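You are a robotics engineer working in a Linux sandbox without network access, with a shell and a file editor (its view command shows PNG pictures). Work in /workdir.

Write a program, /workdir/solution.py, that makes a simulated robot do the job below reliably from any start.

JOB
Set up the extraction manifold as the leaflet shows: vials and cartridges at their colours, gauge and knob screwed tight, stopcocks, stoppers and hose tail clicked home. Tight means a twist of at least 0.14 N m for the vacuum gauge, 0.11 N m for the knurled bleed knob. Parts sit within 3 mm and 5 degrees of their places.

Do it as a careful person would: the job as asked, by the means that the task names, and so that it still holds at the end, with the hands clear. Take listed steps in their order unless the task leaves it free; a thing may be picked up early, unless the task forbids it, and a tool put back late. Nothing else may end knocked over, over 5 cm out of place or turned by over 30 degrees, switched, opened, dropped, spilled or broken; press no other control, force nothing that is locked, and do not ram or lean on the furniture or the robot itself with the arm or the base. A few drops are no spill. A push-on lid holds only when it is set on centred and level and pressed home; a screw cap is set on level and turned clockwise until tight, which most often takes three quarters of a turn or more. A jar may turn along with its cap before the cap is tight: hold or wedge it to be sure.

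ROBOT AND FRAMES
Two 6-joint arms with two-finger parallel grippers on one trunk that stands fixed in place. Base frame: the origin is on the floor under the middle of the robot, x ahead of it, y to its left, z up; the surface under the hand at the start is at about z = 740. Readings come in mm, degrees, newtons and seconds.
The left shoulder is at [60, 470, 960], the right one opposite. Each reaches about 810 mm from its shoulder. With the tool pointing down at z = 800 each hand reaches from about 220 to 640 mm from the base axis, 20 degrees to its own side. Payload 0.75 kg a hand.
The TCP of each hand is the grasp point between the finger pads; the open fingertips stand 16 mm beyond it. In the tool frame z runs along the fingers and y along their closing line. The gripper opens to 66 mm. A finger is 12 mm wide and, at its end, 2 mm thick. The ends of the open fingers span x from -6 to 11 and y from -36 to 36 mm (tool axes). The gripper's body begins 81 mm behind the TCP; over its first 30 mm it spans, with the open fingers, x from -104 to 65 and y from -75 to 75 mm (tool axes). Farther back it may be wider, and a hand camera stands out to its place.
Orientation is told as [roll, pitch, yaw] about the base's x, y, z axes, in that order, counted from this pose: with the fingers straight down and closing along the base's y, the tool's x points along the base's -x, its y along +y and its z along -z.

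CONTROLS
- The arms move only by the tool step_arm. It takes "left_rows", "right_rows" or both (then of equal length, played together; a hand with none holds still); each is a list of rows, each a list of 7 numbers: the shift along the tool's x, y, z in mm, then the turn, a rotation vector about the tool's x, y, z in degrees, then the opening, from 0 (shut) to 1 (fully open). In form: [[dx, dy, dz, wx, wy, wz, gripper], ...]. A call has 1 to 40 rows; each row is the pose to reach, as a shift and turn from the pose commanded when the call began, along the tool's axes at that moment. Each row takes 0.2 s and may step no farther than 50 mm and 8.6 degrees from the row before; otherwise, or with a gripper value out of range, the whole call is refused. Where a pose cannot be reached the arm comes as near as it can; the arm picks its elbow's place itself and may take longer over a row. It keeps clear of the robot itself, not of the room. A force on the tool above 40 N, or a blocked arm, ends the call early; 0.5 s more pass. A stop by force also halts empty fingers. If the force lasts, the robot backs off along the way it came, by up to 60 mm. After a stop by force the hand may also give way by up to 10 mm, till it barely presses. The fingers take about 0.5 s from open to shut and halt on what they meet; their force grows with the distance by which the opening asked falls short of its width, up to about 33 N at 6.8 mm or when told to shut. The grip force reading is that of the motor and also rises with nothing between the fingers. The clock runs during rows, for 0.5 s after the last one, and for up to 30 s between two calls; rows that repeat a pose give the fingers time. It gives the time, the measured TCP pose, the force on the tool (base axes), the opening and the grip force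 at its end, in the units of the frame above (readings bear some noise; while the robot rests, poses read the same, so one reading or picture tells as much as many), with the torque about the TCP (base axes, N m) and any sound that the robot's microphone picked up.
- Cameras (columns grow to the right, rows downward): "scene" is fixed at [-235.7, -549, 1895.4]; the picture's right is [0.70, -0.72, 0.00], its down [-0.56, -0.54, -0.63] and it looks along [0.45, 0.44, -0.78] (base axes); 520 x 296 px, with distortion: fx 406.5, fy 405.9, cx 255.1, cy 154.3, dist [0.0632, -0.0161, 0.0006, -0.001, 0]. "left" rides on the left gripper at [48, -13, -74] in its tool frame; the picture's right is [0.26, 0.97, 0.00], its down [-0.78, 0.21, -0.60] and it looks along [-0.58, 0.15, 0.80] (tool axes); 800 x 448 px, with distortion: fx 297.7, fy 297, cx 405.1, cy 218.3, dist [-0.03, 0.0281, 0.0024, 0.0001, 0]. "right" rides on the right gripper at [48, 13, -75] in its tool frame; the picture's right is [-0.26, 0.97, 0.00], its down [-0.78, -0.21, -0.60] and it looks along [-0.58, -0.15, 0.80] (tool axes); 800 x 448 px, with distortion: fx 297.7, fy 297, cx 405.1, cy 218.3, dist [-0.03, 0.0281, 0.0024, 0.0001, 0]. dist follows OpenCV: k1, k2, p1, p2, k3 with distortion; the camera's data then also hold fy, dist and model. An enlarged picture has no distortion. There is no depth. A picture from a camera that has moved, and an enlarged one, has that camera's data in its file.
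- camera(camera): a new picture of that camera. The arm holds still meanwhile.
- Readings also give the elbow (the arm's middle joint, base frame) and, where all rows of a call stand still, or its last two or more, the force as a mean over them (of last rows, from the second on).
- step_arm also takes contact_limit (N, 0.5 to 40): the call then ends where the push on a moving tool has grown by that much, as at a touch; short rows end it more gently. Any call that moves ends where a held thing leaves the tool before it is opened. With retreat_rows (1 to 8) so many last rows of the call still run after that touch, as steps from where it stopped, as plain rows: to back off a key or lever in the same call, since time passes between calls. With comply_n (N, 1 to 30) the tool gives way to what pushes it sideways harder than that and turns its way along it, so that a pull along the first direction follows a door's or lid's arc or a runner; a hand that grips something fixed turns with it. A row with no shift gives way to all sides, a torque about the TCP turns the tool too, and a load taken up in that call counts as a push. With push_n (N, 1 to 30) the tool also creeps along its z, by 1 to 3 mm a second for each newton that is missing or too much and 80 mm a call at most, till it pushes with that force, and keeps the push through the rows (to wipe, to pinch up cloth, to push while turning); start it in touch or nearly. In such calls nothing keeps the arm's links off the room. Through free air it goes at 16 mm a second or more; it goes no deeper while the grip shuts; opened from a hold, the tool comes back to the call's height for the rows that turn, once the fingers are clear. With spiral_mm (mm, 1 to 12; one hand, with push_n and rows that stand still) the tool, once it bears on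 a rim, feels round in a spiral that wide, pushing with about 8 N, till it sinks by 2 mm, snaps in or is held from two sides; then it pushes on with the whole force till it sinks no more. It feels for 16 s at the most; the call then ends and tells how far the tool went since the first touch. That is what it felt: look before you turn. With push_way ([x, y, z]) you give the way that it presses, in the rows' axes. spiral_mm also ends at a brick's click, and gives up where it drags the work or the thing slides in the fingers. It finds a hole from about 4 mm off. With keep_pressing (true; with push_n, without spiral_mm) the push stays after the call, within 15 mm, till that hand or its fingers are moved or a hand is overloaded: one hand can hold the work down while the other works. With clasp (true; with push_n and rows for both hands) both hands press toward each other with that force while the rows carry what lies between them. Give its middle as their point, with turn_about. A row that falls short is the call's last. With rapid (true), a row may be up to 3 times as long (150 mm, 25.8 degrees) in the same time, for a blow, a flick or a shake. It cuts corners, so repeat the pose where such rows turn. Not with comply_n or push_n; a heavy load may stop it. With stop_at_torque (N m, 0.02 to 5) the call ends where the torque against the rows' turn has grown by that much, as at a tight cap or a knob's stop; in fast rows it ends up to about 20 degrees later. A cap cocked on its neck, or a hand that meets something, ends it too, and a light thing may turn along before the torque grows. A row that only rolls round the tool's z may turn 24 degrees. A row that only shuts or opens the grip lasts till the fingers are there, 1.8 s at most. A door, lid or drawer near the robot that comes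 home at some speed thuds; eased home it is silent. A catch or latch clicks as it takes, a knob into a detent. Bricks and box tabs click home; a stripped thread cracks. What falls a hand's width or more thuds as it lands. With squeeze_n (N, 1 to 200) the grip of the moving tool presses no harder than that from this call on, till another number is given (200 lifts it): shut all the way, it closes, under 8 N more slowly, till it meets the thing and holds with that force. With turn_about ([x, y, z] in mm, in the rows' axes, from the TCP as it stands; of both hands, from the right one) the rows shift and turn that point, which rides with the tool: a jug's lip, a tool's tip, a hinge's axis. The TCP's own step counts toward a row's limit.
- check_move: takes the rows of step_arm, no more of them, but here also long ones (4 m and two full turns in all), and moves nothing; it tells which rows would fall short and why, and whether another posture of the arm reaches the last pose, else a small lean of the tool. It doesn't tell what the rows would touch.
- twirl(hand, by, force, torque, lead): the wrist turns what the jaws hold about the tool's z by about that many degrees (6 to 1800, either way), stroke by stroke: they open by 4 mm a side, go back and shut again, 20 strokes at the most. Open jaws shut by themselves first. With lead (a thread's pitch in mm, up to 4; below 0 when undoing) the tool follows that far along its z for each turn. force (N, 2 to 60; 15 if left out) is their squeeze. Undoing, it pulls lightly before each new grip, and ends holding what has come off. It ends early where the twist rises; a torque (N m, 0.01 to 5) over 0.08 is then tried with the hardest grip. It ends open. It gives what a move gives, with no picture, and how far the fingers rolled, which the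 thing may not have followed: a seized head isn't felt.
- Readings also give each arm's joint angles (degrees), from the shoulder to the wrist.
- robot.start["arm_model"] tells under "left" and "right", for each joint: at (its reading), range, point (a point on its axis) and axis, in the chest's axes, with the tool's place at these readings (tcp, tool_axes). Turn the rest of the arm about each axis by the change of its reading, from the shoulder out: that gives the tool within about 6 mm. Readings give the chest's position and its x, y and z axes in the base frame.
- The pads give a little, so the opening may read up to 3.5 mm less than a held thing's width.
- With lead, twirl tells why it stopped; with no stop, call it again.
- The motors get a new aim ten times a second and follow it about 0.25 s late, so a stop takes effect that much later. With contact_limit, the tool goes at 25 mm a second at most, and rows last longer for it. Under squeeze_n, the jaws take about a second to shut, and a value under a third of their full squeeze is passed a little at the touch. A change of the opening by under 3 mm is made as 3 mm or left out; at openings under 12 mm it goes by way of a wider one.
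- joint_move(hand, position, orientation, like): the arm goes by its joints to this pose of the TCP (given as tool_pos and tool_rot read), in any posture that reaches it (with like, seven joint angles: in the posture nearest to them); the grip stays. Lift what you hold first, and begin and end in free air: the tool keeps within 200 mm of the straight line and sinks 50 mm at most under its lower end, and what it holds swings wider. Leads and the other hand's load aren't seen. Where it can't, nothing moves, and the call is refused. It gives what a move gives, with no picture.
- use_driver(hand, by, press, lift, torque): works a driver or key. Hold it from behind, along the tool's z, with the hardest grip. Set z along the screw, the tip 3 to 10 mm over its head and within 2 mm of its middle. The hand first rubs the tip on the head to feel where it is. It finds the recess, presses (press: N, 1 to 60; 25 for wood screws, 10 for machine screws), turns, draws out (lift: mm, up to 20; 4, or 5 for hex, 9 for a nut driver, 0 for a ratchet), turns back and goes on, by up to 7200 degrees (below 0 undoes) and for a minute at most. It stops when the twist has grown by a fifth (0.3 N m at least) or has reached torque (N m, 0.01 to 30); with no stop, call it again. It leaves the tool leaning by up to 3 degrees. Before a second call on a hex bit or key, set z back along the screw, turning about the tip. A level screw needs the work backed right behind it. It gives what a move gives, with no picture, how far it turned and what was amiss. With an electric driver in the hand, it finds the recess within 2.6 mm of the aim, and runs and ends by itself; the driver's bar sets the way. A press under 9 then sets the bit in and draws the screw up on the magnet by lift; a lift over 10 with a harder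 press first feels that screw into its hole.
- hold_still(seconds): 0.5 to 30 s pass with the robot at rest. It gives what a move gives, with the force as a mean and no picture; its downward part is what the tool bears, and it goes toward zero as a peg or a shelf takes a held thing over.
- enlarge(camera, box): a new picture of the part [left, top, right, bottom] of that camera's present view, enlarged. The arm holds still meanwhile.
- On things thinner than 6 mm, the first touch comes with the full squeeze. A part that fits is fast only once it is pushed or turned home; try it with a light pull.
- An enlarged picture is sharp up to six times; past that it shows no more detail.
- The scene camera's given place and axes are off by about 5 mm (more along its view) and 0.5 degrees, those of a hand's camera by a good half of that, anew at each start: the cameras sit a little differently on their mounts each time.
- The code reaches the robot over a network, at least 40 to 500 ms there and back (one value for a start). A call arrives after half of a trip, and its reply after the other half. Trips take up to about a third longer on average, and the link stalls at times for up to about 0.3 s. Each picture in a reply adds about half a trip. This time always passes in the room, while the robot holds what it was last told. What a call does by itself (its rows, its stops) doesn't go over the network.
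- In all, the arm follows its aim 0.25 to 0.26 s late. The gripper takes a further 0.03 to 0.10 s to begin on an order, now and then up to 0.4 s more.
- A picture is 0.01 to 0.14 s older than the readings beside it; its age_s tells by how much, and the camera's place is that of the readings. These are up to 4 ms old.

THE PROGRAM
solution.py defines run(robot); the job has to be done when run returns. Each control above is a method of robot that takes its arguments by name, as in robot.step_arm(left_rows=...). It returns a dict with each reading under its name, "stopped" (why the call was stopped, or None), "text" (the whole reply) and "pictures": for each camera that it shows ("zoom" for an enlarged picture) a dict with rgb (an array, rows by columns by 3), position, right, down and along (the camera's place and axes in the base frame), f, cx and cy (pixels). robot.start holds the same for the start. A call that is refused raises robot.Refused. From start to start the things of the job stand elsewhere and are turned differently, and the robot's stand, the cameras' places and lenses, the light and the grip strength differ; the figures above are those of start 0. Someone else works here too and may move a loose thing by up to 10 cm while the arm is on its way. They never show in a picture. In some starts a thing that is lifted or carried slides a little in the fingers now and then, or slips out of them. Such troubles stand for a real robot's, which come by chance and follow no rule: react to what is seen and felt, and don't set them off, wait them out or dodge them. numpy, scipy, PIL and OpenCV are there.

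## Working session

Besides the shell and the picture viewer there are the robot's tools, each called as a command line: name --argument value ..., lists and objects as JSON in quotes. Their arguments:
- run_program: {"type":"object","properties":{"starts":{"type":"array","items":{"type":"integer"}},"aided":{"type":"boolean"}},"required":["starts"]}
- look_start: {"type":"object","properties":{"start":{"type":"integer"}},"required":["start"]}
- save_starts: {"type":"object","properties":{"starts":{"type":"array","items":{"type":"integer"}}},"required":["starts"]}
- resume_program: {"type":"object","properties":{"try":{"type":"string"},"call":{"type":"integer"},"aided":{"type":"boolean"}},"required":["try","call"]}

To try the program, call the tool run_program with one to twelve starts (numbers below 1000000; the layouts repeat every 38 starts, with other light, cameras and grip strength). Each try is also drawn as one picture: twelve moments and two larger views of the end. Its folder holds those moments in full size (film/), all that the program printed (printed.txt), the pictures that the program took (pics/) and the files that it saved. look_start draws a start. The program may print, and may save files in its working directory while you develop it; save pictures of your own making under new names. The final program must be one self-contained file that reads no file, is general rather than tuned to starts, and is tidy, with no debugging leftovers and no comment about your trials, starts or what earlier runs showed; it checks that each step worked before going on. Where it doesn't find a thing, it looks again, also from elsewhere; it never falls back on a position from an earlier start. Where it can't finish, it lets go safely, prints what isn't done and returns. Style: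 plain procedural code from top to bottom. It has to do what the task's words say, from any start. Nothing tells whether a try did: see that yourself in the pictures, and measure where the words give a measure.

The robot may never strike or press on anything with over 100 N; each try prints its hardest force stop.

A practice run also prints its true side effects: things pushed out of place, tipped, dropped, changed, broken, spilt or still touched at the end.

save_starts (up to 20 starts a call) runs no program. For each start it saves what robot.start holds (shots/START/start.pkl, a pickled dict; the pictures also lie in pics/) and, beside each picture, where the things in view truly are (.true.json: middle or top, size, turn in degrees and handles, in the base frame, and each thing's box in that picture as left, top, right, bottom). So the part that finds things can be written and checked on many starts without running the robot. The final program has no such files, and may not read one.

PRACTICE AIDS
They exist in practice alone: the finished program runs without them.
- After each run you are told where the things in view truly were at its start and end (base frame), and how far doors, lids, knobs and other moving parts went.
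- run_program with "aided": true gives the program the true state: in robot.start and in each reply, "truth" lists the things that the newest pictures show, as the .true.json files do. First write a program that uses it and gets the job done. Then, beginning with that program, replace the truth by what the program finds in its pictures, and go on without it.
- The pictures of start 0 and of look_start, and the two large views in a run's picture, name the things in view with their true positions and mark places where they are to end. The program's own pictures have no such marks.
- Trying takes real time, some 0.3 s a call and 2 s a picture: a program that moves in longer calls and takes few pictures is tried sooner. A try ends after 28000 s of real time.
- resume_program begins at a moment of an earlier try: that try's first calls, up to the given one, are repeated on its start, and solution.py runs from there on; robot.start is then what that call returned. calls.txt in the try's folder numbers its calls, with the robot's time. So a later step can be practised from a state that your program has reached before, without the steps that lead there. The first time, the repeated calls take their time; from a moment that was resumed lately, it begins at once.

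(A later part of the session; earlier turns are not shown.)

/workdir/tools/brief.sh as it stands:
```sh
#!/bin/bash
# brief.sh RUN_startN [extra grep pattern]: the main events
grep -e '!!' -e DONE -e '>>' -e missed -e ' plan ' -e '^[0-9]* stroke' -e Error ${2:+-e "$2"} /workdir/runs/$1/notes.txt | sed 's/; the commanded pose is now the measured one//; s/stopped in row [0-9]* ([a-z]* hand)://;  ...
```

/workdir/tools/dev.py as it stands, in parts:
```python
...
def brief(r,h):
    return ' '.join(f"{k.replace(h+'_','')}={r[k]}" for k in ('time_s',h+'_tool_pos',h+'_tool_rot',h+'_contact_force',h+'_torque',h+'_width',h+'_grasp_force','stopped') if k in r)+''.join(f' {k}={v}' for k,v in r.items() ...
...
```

run_program --starts '[0,7,8,3,14,21,1,5,12]'

```text
start 0: the program ran to its end; ended at 486 s after 251 calls; force stops 0; side effects: none; picture: runs/022_start0/film.png
truly, at the start (base frame, mm): glass manifold chamber middle [436.0, 187.0, 797.0], turned 65.0 degrees; vial carrier middle [283.0, 522.0, 788.0], turned -91.0 degrees; manifold cover middle [618.0, 541.0, 772.0], turned -147.0 degrees; red collection vial middle [382.0, 501.0, 786.0], turned 145.0 degrees; red extraction cartridge middle [442.0, -133.0, 790.0], turned -95.0 degrees; yellow collection vial middle [409.0, 657.0, 786.0], turned 171.0 degrees; yellow extraction cartridge middle [667.0, -170.0, 782.0], turned 42.0 degrees; green collection vial middle [391.0, 412.0, 786.0], turned -88.0 degrees; green extraction cartridge middle [544.0, -97.0, 782.0], turned -31.0 degrees; blue collection vial middle [448.0, 540.0, 786.0], turned -27.0 degrees; blue extraction cartridge middle [535.0, -164.0, 782.0], turned -137.0 degrees; stopcock middle [382.0, -84.0, 769.0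], turned -95.0 degrees; stopcock middle [378.0, -127.0, 769.0], turned -95.0 degrees; stopcock middle [375.0, -171.0, 769.0], turned -95.0 degrees; stopcock middle [556.0, -351.0, 745.0], turned -31.0 degrees; port stopper middle [326.0, -79.0, 763.0], turned -95.0 degrees
truly, at the end (base frame, mm): glass manifold chamber middle [436.0, 187.0, 797.0], turned 65.0 degrees; vial carrier middle [410.0, 137.0, 796.0], turned 64.0 degrees; manifold cover middle [412.0, 139.0, 863.0], turned 65.0 degrees; red collection vial middle [374.0, 62.0, 798.0], turned 159.0 degrees; red extraction cartridge middle [442.0, -133.0, 790.0], turned -95.0 degrees; yellow extraction cartridge middle [667.0, -170.0, 782.0], turned 42.0 degrees; green extraction cartridge middle [544.0, -97.0, 782.0], turned -31.0 degrees; blue extraction cartridge middle [535.0, -164.0, 782.0], turned -137.0 degrees; stopcock middle [382.0, -84.0, 769.0], turned -95.0 degrees; stopcock middle [378.0, -127.0, 769.0], turned -95.0 degrees; stopcock middle [375.0, -171.0, 769.0], turned -95.0 degrees; stopcock middle [556.0, -351.0, 745.0], turned -31.0 degrees; port stopper middle [326.0, -79.0, 763.0], turned -95.0 degrees; port stopper middle [316.0, -133.0, 765.0], turned -37.0 degrees; vacuum gauge middle [245.0, -291.0, 758.0], turned -19.0 degrees; knurled bleed knob middle [282.0, -170.0, 770.0], turned -49.0 degrees
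the stopper sits badly in the fingers
cpu 26 calls 251 MB 191

start 7: the program ran to its end; ended at 1098 s after 403 calls; force stops 0; side effects: none; picture: runs/022_start7/film.png
truly, at the start (base frame, mm): glass manifold chamber middle [466.0, 190.0, 797.0], turned 81.0 degrees; vial carrier middle [277.0, 497.0, 788.0], turned -94.0 degrees; manifold cover middle [598.0, 540.0, 772.0], turned -175.0 degrees; red collection vial middle [331.0, 306.0, 786.0], turned 161.0 degrees; red extraction cartridge middle [596.0, -146.0, 782.0], turned -31.0 degrees; yellow collection vial middle [383.0, 694.0, 786.0], turned -167.0 degrees; yellow extraction cartridge middle [505.0, -221.0, 790.0], turned -90.0 degrees; green collection vial middle [480.0, 438.0, 786.0], turned 24.0 degrees; green extraction cartridge middle [536.0, 2.0, 752.0], turned -6.0 degrees; blue collection vial middle [391.0, 642.0, 786.0], turned -112.0 degrees; blue extraction cartridge middle [573.0, -215.0, 782.0], turned 83.0 degrees; stopcock middle [419.0, -48.0, 745.0], turned 92.0 degrees; stopcock middle [441.0, -133.0, 769.0], turned -90.0 degrees; stopcock middle [441.0, -177.0, 769.0], turned -90.0 degrees; stopcock middle [559.0, -289.0, 745.0], turned 14.0 degrees; port stopper middle [387.0, -27.0, 746.0], turned 10.0 degrees
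truly, at the end (base frame, mm): glass manifold chamber middle [469.0, 197.0, 797.0], turned 80.0 degrees; vial carrier middle [277.0, 497.0, 788.0], turned -94.0 degrees; manifold cover middle [598.0, 540.0, 772.0], turned -175.0 degrees; red collection vial middle [331.0, 306.0, 786.0], turned 161.0 degrees; red extraction cartridge middle [596.0, -146.0, 782.0], turned -31.0 degrees; yellow collection vial middle [383.0, 694.0, 786.0], turned -167.0 degrees; yellow extraction cartridge middle [505.0, -221.0, 790.0], turned -90.0 degrees; green collection vial middle [480.0, 438.0, 786.0], turned 24.0 degrees; green extraction cartridge middle [536.0, 2.0, 752.0], turned -6.0 degrees; blue collection vial middle [391.0, 642.0, 786.0], turned -112.0 degrees; blue extraction cartridge middle [573.0, -215.0, 782.0], turned 83.0 degrees; stopcock middle [559.0, -289.0, 745.0], turned 14.0 degrees; port stopper middle [387.0, -27.0, 746.0], turned 10.0 degrees; port stopper middle [385.0, -133.0, 763.0], turned -90.0 degrees; vacuum gauge middle [464.0, 326.0, 799.0], turned 26.0 degrees; knurled bleed knob middle [520.0, 298.0, 792.0], turned 124.0 degrees
cpu 21 calls 403 MB 316

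start 8: the program ran to its end; ended at 1254 s after 663 calls; force stops 0; side effects: none; picture: runs/022_start8/film.png
truly, at the start (base frame, mm): glass manifold chamber middle [415.0, 192.0, 797.0], turned -54.0 degrees; vial carrier middle [282.0, 512.0, 788.0], turned -99.0 degrees; manifold cover middle [554.0, 517.0, 772.0], turned -67.0 degrees; red collection vial middle [376.0, 505.0, 786.0], turned -95.0 degrees; red extraction cartridge middle [619.0, -148.0, 782.0], turned -47.0 degrees; yellow collection vial middle [525.0, 706.0, 786.0], turned 165.0 degrees; yellow extraction cartridge middle [427.0, -326.0, 752.0], turned 173.0 degrees; green collection vial middle [391.0, 402.0, 786.0], turned -106.0 degrees; blue collection vial middle [409.0, 592.0, 786.0], turned -9.0 degrees; blue extraction cartridge middle [434.0, -193.0, 790.0], turned -92.0 degrees; stopcock middle [417.0, -30.0, 745.0], turned -130.0 degrees; stopcock middle [372.0, -147.0, 769.0], turned -92.0 degrees; stopcock middle [370.0, -191.0, 769.0], turned -92.0 degrees; stopcock middle [369.0, -235.0, 769.0], turned -92.0 degrees; port stopper middle [329.0, -42.0, 746.0], turned -151.0 degrees; vacuum gauge middle [241.0, -275.0, 760.0], turned 100.0 degrees
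truly, at the end (base frame, mm): glass manifold chamber middle [415.0, 192.0, 797.0], turned -54.0 degrees; vial carrier middle [383.0, 235.0, 796.0], turned -54.0 degrees; manifold cover middle [383.0, 237.0, 863.0], turned -54.0 degrees; red extraction cartridge middle [619.0, -148.0, 782.0], turned -47.0 degrees; yellow extraction cartridge middle [427.0, -326.0, 752.0], turned 173.0 degrees; green extraction cartridge middle [565.0, -12.0, 782.0], turned 82.0 degrees; blue extraction cartridge middle [434.0, -192.0, 790.0], turned -92.0 degrees; stopcock middle [356.0, 267.0, 890.0], turned -53.0 degrees; stopcock middle [404.0, 202.0, 890.0], turned -54.0 degrees; stopcock middle [430.0, 167.0, 890.0], turned -53.0 degrees; stopcock middle [487.0, 103.0, 785.0], turned 133.0 degrees; port stopper middle [376.0, 308.0, 884.0], turned 68.0 degrees; port stopper middle [449.0, 208.0, 884.0], turned -147.0 degrees; vacuum gauge middle [238.0, -274.0, 758.0], turned 105.0 degrees; knurled bleed knob middle [257.0, -150.0, 770.0], turned -92.0 degrees; hose tail middle [248.0, -22.0, 747.0], turned 153.0 degrees
RuntimeError: dev time limit

cpu 75 calls 663 MB 249

start 3: the program ran to its end; ended at 1251 s after 660 calls; force stops 0; side effects: spe cock is still touched; picture: runs/022_start3/film.png
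truly, at the start (base frame, mm): glass manifold chamber middle [492.0, 68.0, 797.0], turned -90.0 degrees; vial carrier middle [264.0, 417.0, 788.0], turned -91.0 degrees; manifold cover middle [642.0, 477.0, 772.0], turned -173.0 degrees; red collection vial middle [402.0, 388.0, 786.0], turned -64.0 degrees; red extraction cartridge middle [693.0, -208.0, 782.0], turned 168.0 degrees; yellow collection vial middle [499.0, 579.0, 786.0], turned -174.0 degrees; yellow extraction cartridge middle [505.0, -321.0, 790.0], turned -90.0 degrees; green collection vial middle [314.0, 215.0, 786.0], turned -116.0 degrees; green extraction cartridge middle [369.0, -40.0, 782.0], turned 47.0 degrees; blue collection vial middle [369.0, 464.0, 786.0], turned -93.0 degrees; blue extraction cartridge middle [610.0, -245.0, 782.0], turned -176.0 degrees; stopcock middle [406.0, -123.0, 745.0], turned 179.0 degrees; stopcock middle [441.0, -233.0, 769.0], turned -90.0 degrees; stopcock middle [441.0, -277.0, 769.0], turned -90.0 degrees; stopcock middle [428.0, -414.0, 745.0], turned -10.0 degrees; port stopper middle [385.0, -189.0, 763.0], turned -90.0 degrees
truly, at the end (base frame, mm): glass manifold chamber middle [492.0, 68.0, 797.0], turned -90.0 degrees; vial carrier middle [490.0, 124.0, 796.0], turned -90.0 degrees; manifold cover middle [491.0, 121.0, 863.0], turned -90.0 degrees; red collection vial middle [488.0, 209.0, 798.0], turned -156.0 degrees; yellow collection vial middle [489.0, 164.0, 798.0], turned 23.0 degrees; yellow extraction cartridge middle [504.0, -321.0, 790.0], turned -90.0 degrees; green collection vial middle [488.0, 84.0, 798.0], turned -155.0 degrees; green extraction cartridge middle [369.0, -40.0, 782.0], turned 47.0 degrees; blue collection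 vial middle [490.0, 40.0, 798.0], turned 77.0 degrees; blue extraction cartridge middle [610.0, -245.0, 782.0], turned -176.0 degrees; stopcock middle [406.0, -123.0, 745.0], turned 179.0 degrees; stopcock middle [484.0, 34.0, 921.0], turned -75.0 degrees; stopcock middle [489.0, 33.0, 891.0], turned -14.0 degrees; stopcock middle [428.0, -414.0, 745.0], turned -10.0 degrees; port stopper middle [527.0, 183.0, 884.0], turned -177.0 degrees; port stopper middle [527.0, 59.0, 884.0], turned 43.0 degrees
RuntimeError: dev time limit

cpu 48 calls 660 MB 714

start 14: the program ran to its end; ended at 1250 s after 550 calls; force stops 0; side effects: none; picture: runs/022_start14/film.png
truly, at the start (base frame, mm): glass manifold chamber middle [334.0, 300.0, 797.0], turned -125.0 degrees; vial carrier middle [251.0, 618.0, 788.0], turned -97.0 degrees; manifold cover middle [470.0, 610.0, 772.0], turned -90.0 degrees; red collection vial middle [349.0, 568.0, 786.0], turned -88.0 degrees; red extraction cartridge middle [544.0, 107.0, 782.0], turned -92.0 degrees; yellow collection vial middle [354.0, 783.0, 786.0], turned 20.0 degrees; yellow extraction cartridge middle [513.0, -148.0, 782.0], turned -156.0 degrees; green collection vial middle [362.0, 509.0, 786.0], turned -92.0 degrees; green extraction cartridge middle [423.0, -2.0, 790.0], turned -89.0 degrees; blue collection vial middle [359.0, 629.0, 786.0], turned 60.0 degrees; blue extraction cartridge middle [425.0, -90.0, 790.0], turned -89.0 degrees; stopcock middle [290.0, 75.0, 745.0], turned -129.0 degrees; stopcock middle [360.0, -48.0, 769.0], turned -89.0 degrees; stopcock middle [361.0, -91.0, 769.0], turned -89.0 degrees; stopcock middle [362.0, -135.0, 769.0], turned -89.0 degrees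; port stopper middle [303.0, -5.0, 763.0], turned -89.0 degrees
truly, at the end (base frame, mm): glass manifold chamber middle [334.0, 300.0, 797.0], turned -125.0 degrees; vial carrier middle [367.0, 342.0, 796.0], turned -125.0 degrees; manifold cover middle [365.0, 344.0, 863.0], turned -126.0 degrees; red extraction cartridge middle [544.0, 107.0, 782.0], turned -92.0 degrees; yellow extraction cartridge middle [513.0, -148.0, 782.0], turned -156.0 degrees; green extraction cartridge middle [423.0, -2.0, 790.0], turned -89.0 degrees; blue extraction cartridge middle [425.0, -90.0, 790.0], turned -88.0 degrees; stopcock middle [338.0, 314.0, 890.0], turned -130.0 degrees; stopcock middle [385.0, 379.0, 890.0], turned -126.0 degrees; stopcock middle [410.0, 415.0, 890.0], turned -125.0 degrees; stopcock middle [228.0, 41.0, 745.0], turned -45.0 degrees; port stopper middle [358.0, 273.0, 884.0], turned 179.0 degrees; port stopper middle [430.0, 374.0, 884.0], turned 170.0 degrees; vacuum gauge middle [286.0, -133.0, 776.0], turned -93.0 degrees; knurled bleed knob middle [228.0, -61.0, 770.0], turned -68.0 degrees; hose tail middle [259.0, -18.0, 765.0], turned -97.0 degrees
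RuntimeError: dev time limit

cpu 74 calls 550 MB 1106

start 21: the program ran to its end; ended at 506 s after 262 calls; force stops 1, the hardest at 40 N; side effects: none; picture: runs/022_start21/film.png
truly, at the start (base frame, mm): glass manifold chamber middle [552.0, 135.0, 797.0], turned -80.0 degrees; vial carrier middle [340.0, 420.0, 788.0], turned -94.0 degrees; manifold cover middle [736.0, 495.0, 772.0], turned 141.0 degrees; red collection vial middle [565.0, 407.0, 786.0], turned -102.0 degrees; red extraction cartridge middle [578.0, -81.0, 782.0], turned -41.0 degrees; yellow collection vial middle [556.0, 533.0, 786.0], turned -119.0 degrees; yellow extraction cartridge middle [630.0, -149.0, 782.0], turned -79.0 degrees; green collection vial middle [433.0, 303.0, 786.0], turned 59.0 degrees; green extraction cartridge middle [519.0, -78.0, 782.0], turned 95.0 degrees; blue collection vial middle [480.0, 462.0, 786.0], turned -147.0 degrees; blue extraction cartridge middle [555.0, -227.0, 790.0], turned -90.0 degrees; stopcock middle [491.0, -139.0, 769.0], turned -90.0 degrees; stopcock middle [491.0, -183.0, 769.0], turned -90.0 degrees; stopcock middle [491.0, -227.0, 769.0], turned -90.0 degrees; stopcock middle [469.0, -337.0, 745.0], turned 100.0 degrees; port stopper middle [425.0, -33.0, 746.0], turned 94.0 degrees
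truly, at the end (base frame, mm): glass manifold chamber middle [538.0, 124.0, 797.0], turned -84.0 degrees; vial carrier middle [340.0, 420.0, 788.0], turned -94.0 degrees; manifold cover middle [736.0, 495.0, 772.0], turned 141.0 degrees; red collection vial middle [565.0, 407.0, 786.0], turned -102.0 degrees; red extraction cartridge middle [578.0, -81.0, 782.0], turned -41.0 degrees; yellow collection vial middle [556.0, 533.0, 786.0], turned -119.0 degrees; yellow extraction cartridge middle [630.0, -149.0, 782.0], turned -79.0 degrees; green collection vial middle [433.0, 303.0, 786.0], turned 59.0 degrees; blue collection vial middle [480.0, 462.0, 786.0], turned -147.0 degrees; blue extraction cartridge middle [555.0, -227.0, 790.0], turned -90.0 degrees; stopcock middle [491.0, -139.0, 769.0], turned -90.0 degrees; stopcock middle [491.0, -183.0, 769.0], turned -90.0 degrees; stopcock middle [491.0, -227.0, 769.0], turned -90.0 degrees; stopcock middle [469.0, -337.0, 745.0], turned 100.0 degrees; port stopper middle [425.0, -33.0, 746.0], turned 94.0 degrees; port stopper middle [435.0, -183.0, 763.0], turned -90.0 degrees
cpu 22 calls 262 MB 257

start 1: the program ran to its end; ended at 1251 s after 639 calls; force stops 0; side effects: spe cock is still touched; picture: runs/022_start1/film.png
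truly, at the start (base frame, mm): glass manifold chamber middle [346.0, 165.0, 797.0], turned -83.0 degrees; vial carrier middle [287.0, 511.0, 788.0], turned -86.0 degrees; manifold cover middle [609.0, 613.0, 772.0], turned 117.0 degrees; red collection vial middle [443.0, 475.0, 786.0], turned -54.0 degrees; red extraction cartridge middle [498.0, -140.0, 790.0], turned -89.0 degrees; yellow collection vial middle [385.0, 661.0, 786.0], turned -34.0 degrees; yellow extraction cartridge middle [635.0, -130.0, 782.0], turned -35.0 degrees; green collection vial middle [559.0, 246.0, 786.0], turned 150.0 degrees; green extraction cartridge middle [577.0, 87.0, 782.0], turned -126.0 degrees; blue collection vial middle [449.0, 592.0, 786.0], turned 26.0 degrees; stopcock middle [392.0, -38.0, 745.0], turned 75.0 degrees; stopcock middle [434.0, -141.0, 769.0], turned -89.0 degrees; stopcock middle [435.0, -185.0, 769.0], turned -89.0 degrees; stopcock middle [525.0, -320.0, 745.0], turned 90.0 degrees; port stopper middle [377.0, -99.0, 763.0], turned -89.0 degrees; port stopper middle [378.0, -143.0, 763.0], turned -89.0 degrees
truly, at the end (base frame, mm): glass manifold chamber middle [346.0, 165.0, 797.0], turned -83.0 degrees; vial carrier middle [341.0, 218.0, 796.0], turned -83.0 degrees; manifold cover middle [339.0, 220.0, 863.0], turned -83.0 degrees; red extraction cartridge middle [497.0, -140.0, 790.0], turned -88.0 degrees; yellow extraction cartridge middle [635.0, -130.0, 782.0], turned -35.0 degrees; green extraction cartridge middle [577.0, 87.0, 782.0], turned -126.0 degrees; blue extraction cartridge middle [577.0, -59.0, 782.0], turned 130.0 degrees; stopcock middle [343.0, 184.0, 890.0], turned -173.0 degrees; stopcock middle [347.0, 133.0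, 890.0], turned -28.0 degrees; stopcock middle [435.0, -186.0, 769.0], turned -91.0 degrees; stopcock middle [343.0, 186.0, 920.0], turned -163.0 degrees; port stopper middle [367.0, 286.0, 884.0], turned 173.0 degrees; port stopper middle [382.0, 163.0, 884.0], turned -146.0 degrees; vacuum gauge middle [334.0, -217.0, 776.0], turned -89.0 degrees; hose tail middle [327.0, -64.0, 755.0], turned 119.0 degrees; fittings holder middle [408.0, -165.0, 754.0], turned -89.0 degrees
RuntimeError: dev time limit

cpu 93 calls 639 MB 758

start 5: the program ran to its end; ended at 1252 s after 584 calls; force stops 0; side effects: spe cock is still touched; picture: runs/022_start5/film.png
truly, at the start (base frame, mm): glass manifold chamber middle [464.0, 98.0, 797.0], turned -118.0 degrees; vial carrier middle [285.0, 434.0, 788.0], turned -97.0 degrees; manifold cover middle [647.0, 490.0, 772.0], turned -170.0 degrees; red collection vial middle [297.0, 267.0, 786.0], turned -102.0 degrees; red extraction cartridge middle [607.0, -168.0, 782.0], turned 174.0 degrees; yellow collection vial middle [454.0, 536.0, 786.0], turned 55.0 degrees; yellow extraction cartridge middle [505.0, -321.0, 790.0], turned -90.0 degrees; green collection vial middle [448.0, 378.0, 786.0], turned 116.0 degrees; green extraction cartridge middle [563.0, -118.0, 782.0], turned 134.0 degrees; blue collection vial middle [385.0, 371.0, 786.0], turned 151.0 degrees; blue extraction cartridge middle [546.0, -282.0, 782.0], turned 82.0 degrees; stopcock middle [499.0, -113.0, 745.0], turned 67.0 degrees; stopcock middle [441.0, -233.0, 769.0], turned -90.0 degrees; stopcock middle [441.0, -277.0, 769.0], turned -90.0 degrees; stopcock middle [456.0, -394.0, 745.0], turned -83.0 degrees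; port stopper middle [385.0, -233.0, 763.0], turned -90.0 degrees
truly, at the end (base frame, mm): glass manifold chamber middle [464.0, 98.0, 797.0], turned -119.0 degrees; vial carrier middle [490.0, 147.0, 796.0], turned -119.0 degrees; manifold cover middle [489.0, 146.0, 863.0], turned -119.0 degrees; red collection vial middle [530.0, 222.0, 798.0], turned 82.0 degrees; red extraction cartridge middle [607.0, -168.0, 782.0], turned 174.0 degrees; yellow extraction cartridge middle [505.0, -321.0, 790.0], turned -90.0 degrees; green extraction cartridge middle [563.0, -118.0, 782.0], turned 134.0 degrees; blue extraction cartridge middle [607.0, -284.0, 752.0], turned 93.0 degrees; stopcock middle [284.0, 25.0, 750.0], turned -121.0 degrees; stopcock middle [438.0, -192.0, 781.0], turned -61.0 degrees; stopcock middle [445.0, 71.0, 890.0], turned -67.0 degrees; stopcock middle [466.0, 112.0, 890.0], turned -108.0 degrees; port stopper middle [550.0, 183.0, 884.0], turned 80.0 degrees; port stopper middle [491.0, 74.0, 884.0], turned 64.0 degrees; vacuum gauge middle [366.0, -332.0, 776.0], turned 13.0 degrees; knurled bleed knob middle [315.0, -215.0, 770.0], turned 8.0 degrees
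RuntimeError: dev time limit

cpu 98 calls 584 MB 1153

start 12: the program ran to its end; ended at 1252 s after 555 calls; force stops 0; side effects: none; picture: runs/022_start12/film.png
truly, at the start (base frame, mm): glass manifold chamber middle [406.0, 148.0, 797.0], turned -41.0 degrees; vial carrier middle [303.0, 444.0, 788.0], turned -75.0 degrees; manifold cover middle [554.0, 535.0, 772.0], turned -116.0 degrees; red collection vial middle [417.0, 468.0, 786.0], turned -99.0 degrees; red extraction cartridge middle [666.0, -161.0, 782.0], turned -32.0 degrees; yellow collection vial middle [363.0, 625.0, 786.0], turned -150.0 degrees; yellow extraction cartridge middle [654.0, -250.0, 782.0], turned 165.0 degrees; green collection vial middle [467.0, 370.0, 786.0], turned -164.0 degrees; green extraction cartridge middle [557.0, -61.0, 782.0], turned -83.0 degrees; blue collection vial middle [413.0, 529.0, 786.0], turned -155.0 degrees; blue extraction cartridge middle [480.0, -148.0, 790.0], turned -83.0 degrees; stopcock middle [406.0, -69.0, 769.0], turned -83.0 degrees; stopcock middle [411.0, -112.0, 769.0], turned -83.0 degrees; stopcock middle [417.0, -156.0, 769.0], turned -83.0 degrees; stopcock middle [492.0, -305.0, 745.0], turned -57.0 degrees; port stopper middle [351.0, -75.0, 763.0], turned -83.0 degrees
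truly, at the end (base frame, mm): glass manifold chamber middle [406.0, 148.0, 797.0], turned -41.0 degrees; vial carrier middle [365.0, 184.0, 796.0], turned -41.0 degrees; manifold cover middle [365.0, 182.0, 863.0], turned -41.0 degrees; red collection vial middle [302.0, 240.0, 798.0], turned -116.0 degrees; red extraction cartridge middle [666.0, -161.0, 782.0], turned -32.0 degrees; yellow collection vial middle [336.0, 210.0, 798.0], turned 88.0 degrees; yellow extraction cartridge middle [654.0, -250.0, 782.0], turned 165.0 degrees; green collection vial middle [396.0, 158.0, 798.0], turned 67.0 degrees; green extraction cartridge middle [557.0, -61.0, 782.0], turned -83.0 degrees; blue collection vial middle [428.0, 128.0, 798.0], turned 72.0 degrees; blue extraction cartridge middle [475.0, -139.0, 790.0], turned -84.0 degrees; stopcock middle [405.0, -71.0, 763.0], turned 54.0 degrees; stopcock middle [409.0, -88.0, 768.0], turned -138.0 degrees; stopcock middle [425.0, 124.0, 890.0], turned -44.0 degrees; stopcock middle [406.0, 185.0, 874.0], turned 158.0 degrees; port stopper middle [435.0, 168.0, 884.0], turned 175.0 degrees
RuntimeError: dev time limit

cpu 104 calls 555 MB 1326
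```

```bash
cd /workdir; for n in 0 8 14; do echo "=== $n"; W=150 tools/brief.sh 022_start$n; done
```

```text
=== 0
10 plan carrier left tilt 0 height 76.00 grip 0.68 take 1.05 total 1.79 direct 1.79 False
75 DONE carrier
75 plan red vial left tilt 0 height 83.00 grip 0.98 take 1.40 total 2.49 direct 2.49 False
139 DONE red vial
139 plan yellow vial left tilt 0 height 83.00 grip 0.98 take 1.33 total 2.41 direct 2.41 False
185 DONE yellow vial
185 plan green vial left tilt 0 height 83.00 grip 0.98 take 1.33 total 2.45 direct 2.45 False
238 DONE green vial
238 plan blue vial left tilt 0 height 83.00 grip 0.98 take 1.33 total 2.43 direct 2.43 False
284 DONE blue vial
284 plan cover left tilt 10 height 50.75 grip 0.89 take 1.27 total 1.71 direct 1.71 False
305 !! the cover is not where it was
312 plan cover left tilt 20 height 50.75 grip 0.89 take 1.27 total 1.93 direct 1.93 False
367 DONE cover
367 plan stopper right tilt 30 height 21.50 grip 1.36 take 2.58 total 3.84 direct 3.84 False
390 !! the stopper sits badly in the fingers
392 !! the stopper sits badly in the fingers
393 !! the stopper sits badly in the fingers
394 !! the stopper sits badly in the fingers
396 !! the stopper sits badly in the fingers
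397 !! the stopper sits badly in the fingers
398 !! the stopper sits badly in the fingers
398 !!!! GIVEN UP the stopper sits badly in the fingers
398 !! the stopper sits badly in the fingers
400 !! the stopper sits badly in the fingers
401 !! the stopper sits badly in the fingers
402 !! the stopper sits badly in the fingers
404 !! the stopper sits badly in the fingers
405 !! the stopper sits badly in the fingers
406 !! the stopper sits badly in the fingers
406 !!!! GIVEN UP the stopper sits badly in the fingers
406 !! the stopper sits badly in the fingers
408 !! the stopper sits badly in the fingers
409 !! the stopper sits badly in the fingers
411 !! the stopper sits badly in the fingers
412 !! the stopper sits badly in the fingers
413 !! the stopper sits badly in the fingers
415 !! the stopper sits badly in the fingers
415 !!!! GIVEN UP the stopper sits badly in the fingers
415 !! the stopper sits badly in the fingers
416 !! the stopper sits badly in the fingers
418 !! the stopper sits badly in the fingers
419 !! the stopper sits badly in the fingers
420 !! the stopper sits badly in the fingers
422 !! the stopper sits badly in the fingers
423 !! the stopper sits badly in the fingers
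423 !!!! GIVEN UP the stopper sits badly in the fingers
423 !! the stopper sits badly in the fingers
424 !! the stopper sits badly in the fingers
426 !! the stopper sits badly in the fingers
427 !! the stopper sits badly in the fingers
428 !! the stopper sits badly in the fingers
430 !! the stopper sits badly in the fingers
431 !! the stopper sits badly in the fingers
431 !!!! GIVEN UP the stopper sits badly in the fingers
431 !! the stopper sits badly in the fingers
432 !! the stopper sits badly in the fingers
434 !! the stopper sits badly in the fingers
435 !! the stopper sits badly in the fingers
436 !! the stopper sits badly in the fingers
438 !! the stopper sits badly in the fingers
439 !! the stopper sits badly in the fingers
439 !!!! GIVEN UP the stopper sits badly in the fingers
439 !! the stopper sits badly in the fingers
441 !! the stopper sits badly in the fingers
442 !! the stopper sits badly in the fingers
444 !! the stopper sits badly in the fingers
445 !! the stopper sits badly in the fingers
446 !! the stopper sits badly in the fingers
448 !! the stopper sits badly in the fingers
448 !!!! GIVEN UP the stopper sits badly in the fingers
448 !! the stopper sits badly in the fingers
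449 !! the stopper sits badly in the fingers
450 !! the stopper sits badly in the fingers
452 !! the stopper sits badly in the fingers
453 !! the stopper sits badly in the fingers
454 !! the stopper sits badly in the fingers
456 !! the stopper sits badly in the fingers
456 !!!! GIVEN UP the stopper sits badly in the fingers
456 !! the stopper sits badly in the fingers
457 !! the stopper sits badly in the fingers
458 !! the stopper sits badly in the fingers
460 !! the stopper sits badly in the fingers
461 !! the stopper sits badly in the fingers
463 !! the stopper sits badly in the fingers
464 !! the stopper sits badly in the fingers
464 !!!! GIVEN UP the stopper sits badly in the fingers
464 !! the stopper sits badly in the fingers
465 !! the stopper sits badly in the fingers
467 !! the stopper sits badly in the fingers
468 !! the stopper sits badly in the fingers
469 !! the stopper sits badly in the fingers
471 !! the stopper sits badly in the fingers
472 !! the stopper sits badly in the fingers
472 !!!! GIVEN UP the stopper sits badly in the fingers
=== 8
9 plan carrier left tilt 0 height 71.00 grip 0.63 take 1.03 total 1.63 direct 1.63 False
56 !! the carrier does not sit in its place
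62 plan carrier left tilt 0 height 71.00 grip 0.63 take 1.25 total 1.84 direct 1.84 False
82 !! no free way for the left arm
89 !! no free way for the left arm
95 !! no free way for the left arm
100 !! no free way for the left arm
132 plan carrier left tilt 0 height 71.00 grip 0.63 take 1.02 total 1.61 direct 1.61 False
177 DONE carrier
177 plan blue vial left tilt 0 height 83.00 grip 0.98 take 1.33 total 2.42 direct 2.42 False
   missed 31.00
244 DONE blue vial
244 plan green vial left tilt 0 height 83.00 grip 0.98 take 1.47 total 2.53 direct 2.53 False
287 DONE green vial
287 plan yellow vial left tilt 0 height 77.00 grip 0.76 take 1.10 total 2.39 direct 2.39 False
327 DONE yellow vial
327 plan red vial left tilt 0 height 77.00 grip 0.76 take 1.10 total 2.37 direct 2.37 False
366 DONE red vial
366 plan cover left tilt 0 height 50.75 grip 0.91 take 1.27 total 1.66 direct 1.66 False
402 DONE cover
402 plan stopper left tilt 40 height 21.50 grip 1.37 take 3.12 total 4.78 direct 4.78 False
429    >> 243  heard: snap
433 DONE stopper
442 plan stopper left tilt 70 height 18.00 grip 2.25 take 4.17 total 7.76 direct 7.76 False
   missed 7.17
493    >> 280  heard: snap
497 DONE stopper
515 plan stopcock right tilt 50 height 34.50 grip 1.93 take 4.60 total 6.82 direct 6.82 False
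554    >> 312  heard: snap
559 DONE stopcock
568 plan stopcock right tilt 0 height 29.80 grip 1.07 take 1.74 total 6.38 direct inf ('plugged', array([ 311., -102.,  750.]))
612 plan stopcock left tilt 20 height 34.50 grip 1.41 take 2.20 total 3.04 direct 3.04 False
   missed the
952 plan stopcock left tilt 40 height 34.50 grip 1.37 take 3.66 total 5.54 direct 5.54 False
964    >> 507  heard: thud
992    >> 526  heard: snap
996 DONE stopcock
1004 plan stopcock left tilt -70 height 29.80 grip 2.15 take 3.69 total 13.49 direct inf (None, array([352., 269., 872.]))
   missed 9.32 9.46
1076 plan stopcock left tilt 0 height 25.10 grip 0.83 take 1.58 total 2.47 direct 2.47 False
1108    >> 595  heard: snap
1112 DONE stopcock
    if CLOCK[0]>LIMIT[0]: raise RuntimeError('dev time limit')
RuntimeError: dev time limit
=== 14
10 plan carrier left tilt 0 height 71.00 grip 0.63 take 1.13 total 1.72 direct 1.72 False
62 DONE carrier
62 plan red vial left tilt 0 height 83.00 grip 0.98 take 1.50 total 2.69 direct 2.69 False
111 DONE red vial
111 plan yellow vial left tilt 0 height 83.00 grip 0.98 take 1.33 total 2.48 direct 2.48 False
160 DONE yellow vial
160 plan green vial left tilt 0 height 83.00 grip 0.98 take 1.48 total 2.61 direct 2.61 False
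214 DONE green vial
214 plan blue vial left tilt 0 height 83.00 grip 0.98 take 1.33 total 2.47 direct 2.47 False
270 DONE blue vial
270 plan cover left tilt 0 height 50.75 grip 0.91 take 1.28 total 1.66 direct 1.66 False
322 DONE cover
322 plan stopper left tilt 10 height 21.50 grip 1.47 take 2.60 total 3.39 direct 3.39 False
365    >> 176  heard: snap
370 DONE stopper
370 plan stopper left tilt 0 height 21.50 grip 1.47 take 2.65 total 3.38 direct 3.38 False
419    >> 202  heard: snap
424 DONE stopper
439 plan stopcock left tilt 30 height 34.50 grip 1.02 take 2.27 total 3.42 direct 3.42 False
494    >> 234  heard: snap
500 DONE stopcock
510 plan stopcock left tilt 20 height 29.80 grip 1.04 take 1.95 total 3.18 direct 3.18 False
   missed 8.37 8.18
586    >> 279  heard: snap
592 DONE stopcock
606 plan stopcock left tilt 40 height 34.50 grip 1.37 take 2.83 total 4.63 direct 4.63 False
   missed the
943 plan stopcock left tilt -80 height 29.80 grip 1.97 take 3.84 total 14.86 direct inf ('lying', array([213.,  62., 746.]))
964    >> 427   the held thing left the tool
964 !! the left hand was stopped:  the held thing left the tool
978 plan stopcock left tilt 90 height 29.80 grip 2.02 take 3.48 total 14.37 direct inf ('lying', array([237.,  53., 746.]))
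1038 plan stopcock left tilt 50 height 29.80 grip 2.01 take 4.03 total 6.54 direct 6.54 False
1089    >> 486  heard: snap
1094 DONE stopcock
1178 !! no grip for the stopcock
1189 !! no grip for the stopcock
1199 plan stopcock right tilt -100 height 11.00 grip 2.29 take 5.80 total 24.68 direct inf ('lying', array([388., -36., 764.]))
   missed the
1239 plan stopcock left tilt 110 height 29.80 grip 2.15 take 5.52 total 18.31 direct inf ('lying', array([349.,  68., 746.]))
    if CLOCK[0]>LIMIT[0]: raise RuntimeError('dev time limit')
RuntimeError: dev time limit
```

```bash
cd /workdir; cat > tools/brief.sh <<'E'
#!/bin/bash
# brief.sh RUN_startN [extra grep pattern]: the main events
grep -e '!!' -e DONE -e 'stopped in' -e 'left the tool' -e 'heard: [^s]' -e '   missed' -e ' plan ' -e '^[0-9]* stroke' -e '^[0-9]* tamp' -e Error ${2:+-e "$2"} /workdir/runs/$1/notes.txt | grep -v 'raise Run' | sed 's/; the commanded pose is now the measured one//; s/stopped in row [0-9]* ([a-z]* hand)://; s/step_arm//; s/ height / h/; s/ grip [0-9.]* take [0-9.]*//; s/direct [0-9.inf]*//; s/ False//; s/array//; s/\.00//; s/  */ /g' | cut -c1-${W:-135} | awk '/^[0-9]* missed/{m=m" "$3; next} {if(m)printf " missed"m";"; m=""; k=$0; sub(/^[0-9]* /,"",k); if(k==last){printf "*"; next}; last=k; if($2=="DONE")print " -> "$1; else printf " %s;",$0} END{print ""}'
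E
for n in 7 21 3 1 5 12; do echo "=== $n"; tools/brief.sh 022_start$n; done
```

```text
=== 7
 21 plan hose tail left tilt -40 h7.25 total 8.93 ; missed 8.81; -> 92
 92 plan knob left tilt 30 h20 total 4.75 ; missed 4.25 4.33 4.33; 180 stroke knob left 8.53 105 -20; 518 >> 199 the torque grew by the amount asked; 534 >> 205 the torque grew by the amount asked; 578 >> 217 the torque grew by the amount asked; 634 >> 234 the torque grew by the amount asked; 676 >> 246 the torque grew by the amount asked; 691 >> 252 the torque grew by the amount asked; 747 >> 269 the torque grew by the amount asked; 765 >> 275 the torque grew by the amount asked; 774 >> 281 the torque grew by the amount asked; -> 780
 780 plan gauge right tilt 0 h23.40 total 5.23 ('upright', ([288., 2., 740.])); 824 plan gauge left tilt 0 h23.40 total 2.27 ; 877 stroke gauge left 5.25 180 0; 970 >> 358 the torque grew by the amount asked; 1021 >> 371 the torque grew by the amount asked; 1042 >> 378 the torque grew by the amount asked; 1062 >> 384 the held thing left the tool; 1073 >> 390 the torque grew by the amount asked; 1082 >> 396 the torque grew by the amount asked; -> 1088

=== 21
 17 plan hose tail right tilt 90 h7.25 total 16.11 ('leaning', ([288., -63., 750.])); 55 plan hose tail left tilt 60 h31 total 9.60 ; 98 tamp right 30 2.86; -> 132
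 132 plan gauge right tilt 50 h33 total 6.69 ; 174 stroke gauge left inf 15 -150; 174 !! no way to turn the gauge; 183 stroke gauge left inf 15 -150; 183 !! no way to turn the gauge; 191 stroke gauge left inf 15 -150; 191 !! no way to turn the gauge; 201 stroke gauge left inf 15 -150; 201 !! no way to turn the gauge; 209 stroke gauge left inf 15 -150; 209 !! no way to turn the gauge; 218 stroke gauge left inf 15 -150; 218 !! no way to turn the gauge; 226 stroke gauge left inf 15 -150; 226 !! no way to turn the gauge; 226 !!!! GIVEN UP no way to turn the gauge; 226 plan knob right tilt 40 h20 total 6.20 ; missed 3.55 2.54 2.22; 302 stroke knob right 15.24 60 40; 319 !! the knob is no longer on its stud; 332 stroke knob right 16.20 60 40; 366 !! the knob is no longer on its stud; 378 stroke knob right 18.25 60 40; 400 !! the knob is no longer on its stud; 412 stroke knob right 19.76 45 40; 432 !! the knob is no longer on its stud; 444 plan knob right tilt -40 h15.50 total 7.71 ; 476 !! the chamber is not where it was; 483 >> 250 the force on the tool passed its limit at 40 N (the readings are from after the stop); 483 !! the right arm was stopped on its way: the force on the tool passed its limit at 40 N (the readings are from after the stop); 490 >> 254 the held thing left the tool; 490 !! the right arm was stopped on its way: the held thing left the tool; 490 !!!! GIVEN UP the right arm was stopped on its way: the held thing left the tool;
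=== 3
 9 plan carrier left tilt 0 h66 total 1.79 ; -> 61
 61 plan blue vial left tilt 20 h89 total 3.29 ; -> 110
 110 plan green vial left tilt 10 h83 total 2.80 ; -> 149
 149 plan yellow vial left tilt 0 h83 total 2.42 ; -> 200
 200 plan red vial left tilt 0 h83 total 2.44 ; -> 246
 246 plan cover left tilt 10 h50.75 total 1.74 ; -> 286
 286 plan stopper right tilt 40 h21.50 total 4.76 ; -> 329
 329 plan stopper right tilt 60 h21.50 total 16.71 ('lying', ([262., 75., 747.])); 338 !! the stopper is not where it was; 347 plan stopper right tilt -50 h18 total 15.72 ('lying', ([394., 56., 747.])); 409 plan stopper left tilt -40 h11 total 5.94 ; -> 455
 466 plan stopcock right tilt 30 h34.50 total 4.24 ; 511 !! the stopcock has not stayed where it was put; 769 plan stopcock right tilt 30 h34.50 total 3.80 ; 806 >> 412 heard: pop; missed 31.80 32.32 33.07; 873 >> 448 heard: pop; missed 32.26 32.25; 914 >> 471 heard: pop; missed 32.42 31.99; 953 >> 491 heard: pop; missed 31.86 32.30 32.19; 1013 >> 524 heard: pop; missed 32.03 32.52; 1039 !! the stopcock does not go into its place; missed 7.84 6.76 7.97; 1112 plan stopcock right tilt 30 h29.80 total 3 ; missed 30.93 29.33 27.63; 1189 >> 624 heard: pop; missed 24.62 22.58 21.99; RuntimeError: dev time limit;
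=== 1
 276 plan carrier left tilt 0 h71 total 1.59 ; -> 328
 328 plan blue vial left tilt 0 h83 total 2.43 ; -> 369
 369 plan green vial left tilt 0 h83 total 2.40 ; -> 412
 412 plan yellow vial left tilt 0 h83 total 2.40 ; -> 454
 454 plan red vial left tilt 0 h83 total 2.40 ; -> 494
 494 plan cover left tilt 10 h50.75 total 1.70 ; -> 546
 546 plan stopper right tilt 40 h21.50 total 4.96 ; -> 593
 593 plan stopper left tilt 30 h21.50 total 3.85 ; -> 642
 658 plan stopcock right tilt 30 h34.50 total 4.28 ; -> 698
 706 plan stopcock right tilt 50 h34.50 total 5.72 ; 719 !! the fingers missed the stopcock; 740 plan stopcock right tilt -70 h29.80 total 17.35 (None, ([339., 181., 870.])); missed 8.90; 792 !! the stopcock has not stayed where it was put; 1042 plan stopcock right tilt 70 h29.80 total 15.40 (None, ([337., 178., 869.])); missed 28.93 28.14 27.58 25.65 24.07; 1162 >> 587 heard: pop; missed 23.57 23.45; 1202 >> 609 heard: pop; missed 22.27 21.65; RuntimeError: dev time limit;
=== 5
 224 plan carrier left tilt 0 h71 total 1.57 ; -> 312
 312 plan blue vial left tilt 10 h71 total 2.61 ; -> 354
 354 plan green vial left tilt 0 h77 total 2.46 ; -> 395
 395 plan yellow vial left tilt 0 h83 total 2.42 ; -> 444
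 444 plan red vial left tilt 0 h77 total 2.38 ; -> 501
 501 plan cover left tilt 10 h50.75 total 1.82 ; -> 545
 545 plan stopper right tilt 40 h21.50 total 4.19 ; -> 594
 603 plan stopper left tilt -70 h18 total 9.09 ; -> 664
 681 plan stopcock right tilt 30 h34.50 total 3.73 ; 698 !! the fingers missed the stopcock; 717 plan stopcock right tilt 30 h34.50 total 3.84 ; -> 765
 776 plan stopcock right tilt -90 h29.80 total 18.17 ('lying', ([261., -38., 746.])); 822 plan stopcock right tilt -50 h34.50 total 8.40 ; 877 >> 418 heard: pop; -> 881
 892 plan stopcock right tilt 100 h29.80 total 45.11 ('lying', ([304., 19., 746.])); 939 !! the stopcock has not stayed where it was put; 1214 plan stopcock right tilt 0 h29.80 total 40.74 ('plugged', ([ 447., -189., 750.])); RuntimeError: dev time limit;
=== 12
 231 plan carrier left tilt 0 h71 total 1.57 ; -> 310
 310 plan blue vial left tilt 0 h83 total 2.50 ; -> 365
 365 plan green vial left tilt 0 h77 total 2.38 ; -> 419
 419 plan yellow vial left tilt 0 h83 total 2.41 ; -> 466
 466 plan red vial left tilt 0 h77 total 2.38 ; -> 507
 507 plan cover left tilt 0 h50.75 total 1.66 ; -> 554
 554 plan stopper left tilt 20 h21.50 total 3.73 ; -> 600
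 600 plan stopper left tilt 30 h21.50 total 4.65 ; 616 >> 279 the held thing left the tool; 616 !! the fingers missed the stopper; 631 plan stopper left tilt 30 h21.50 total 5.12 ; -> 682
 707 plan stopcock right tilt 50 h34.50 total 6.65 ; -> 758
 1098 plan stopcock right tilt -90 h29.80 total 40.46 ('lying', ([303., 19., 746.])); 1116 !! the stopcock is not where it was; 1137 plan stopcock right tilt 70 h29.80 total 14.16 (None, ([391., 156., 872.])); missed 9.60; 1196 !! the stopcock has not stayed where it was put; RuntimeError: dev time limit;
```

```bash
cd /workdir; nt(){ awk -v a=$2 -v b=$3 '$1>=a && $1<=b' runs/$1/notes.txt | sed 's/  */ /g; s/\[ /[/g' | cut -c1-${4:-150}; }; nt 022_start3 455 770 | head -50
```

```text
455 refit stopper 0.78 0.84 77 [-0.27 0.39 -0.07] [0.32 0.32 0.49] [-0. -0. 1. 870.01]
455 off stopper [-0.39 -0.27 -0.07 0.28 0.36 15.55]
455 DONE stopper
466 inspect stopcock [439. -279. 769.] [('plugged', 0.94), ('plugged', 0.93), ('plugged', 0.12)]
466 seen stopcock plugged 0.94 [438. -278. 769.] 0
466 off stopcock [315.15 -45.06 -123.05 0.24 0.68 0.68]
466 plan stopcock right tilt 30 height 34.50 grip 1.36 take 3.19 total 4.24 direct 4.24 False
477 refit stopcock 0.85 0.85 172 [-0.12 0.38 -0.03] [-0.31 0.06 0.09] [-0.01 -0.01 1. 749.87]
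481 arrive [-0.85 0.55 1.05]
483 arrive [0.54 0.04 0.46]
484 closed 10.80 of 11.90 33.00
486 grip stopcock 6 0.46 156 [-1.16 -1.11 -0.94] [1.73 -15.3 0.22]
486 turn 0.61
492 grip stopcock 6 0.14 181 [3.68 0.1 -5.22] [-0.41 -4.4 0.27]
492 plate cover 0.92 330 [0.56 -1.72 1.58 0.05 0.63 0.54] sd [0.11 0.07 0.11 0.03]
496 arrive [0.3 0.01 -0.92]
498 sink 0 [0.87 0.16 5.06] [6.1, 5.1, 6.1] 10.50
499 sink 0 [0.97 -0.08 3.89] [8.7, 6.6, 4.7] 10.50
500 sink 5 [1.63 0.49 2.23] [3.5, 4.1, 7.6] 10.50
502 press 14 [0.16 0.56 -2.28] [2.9, 1.8, 18.5] 10.50
503 press 19 [0.79 1.34 -3.07] [3.1, 4.3, 24.1] 10.50
505 press 23 [0.84 1.28 -3.12] [-12.8, -11.9, 22.3] 10.50
506 press 27 [0.06 -0.01 -13.27] [-7.3, -6.7, 25.6] 10.50
511 refit stopcock 0.12 0.15 181 [0.83 -0.05 0.06] [-0.67 0.26 -1.01] [-0.01 -0.02 1. 871.76]
511 !! the stopcock has not stayed where it was put
523 inspect stopcock [485. 36. 891.] [('lying', 0.13), ('lying', 0.11), (None, 0.1)]
526 plate chamber 0.69 137 [-1.49 -2.49 -0.63 -0.04 0.43 -0.23] sd [0.47 1.16 2.21 0.27]
545 inspect stopcock [531. 25. 876.] [('lying', 0.0), ('lying', 0.0), ('lying', 0.0)]
631 inspect stopcock [439. -245. 764.] [('plugged', 0.24), ('lying', 0.13), ('lying', 0.1)]
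761 inspect stopcock [435. -248. 769.] [('plugged', 0.17), ('plugged', 0.16), ('lying', 0.08)]
769 inspect stopcock [439. -234. 768.] [('plugged', 0.95), ('plugged', 0.93), ('lying', 0.22)]
769 seen stopcock plugged 0.95 [439. -235. 769.] 1
769 off stopcock [272.93 -42.75 -117.46 0.24 -0.16 0.78]
769 plan stopcock right tilt 30 height 34.50 grip 1.36 take 2.59 total 3.80 direct 3.80 False
```

```bash
cd /workdir; cat > tools/nt.sh <<'E'
#!/bin/bash
awk -v a=$2 -v b=$3 '$1>=a && $1<=b' /workdir/runs/$1/notes.txt | sed 's/  */ /g; s/\[ /[/g; s/; the commanded pose is now the measured one//' | cut -c1-${4:-150}
E
chmod +x tools/nt.sh; python tools/show.py o 022_start3 t455-530
```

```text
(no output)
```

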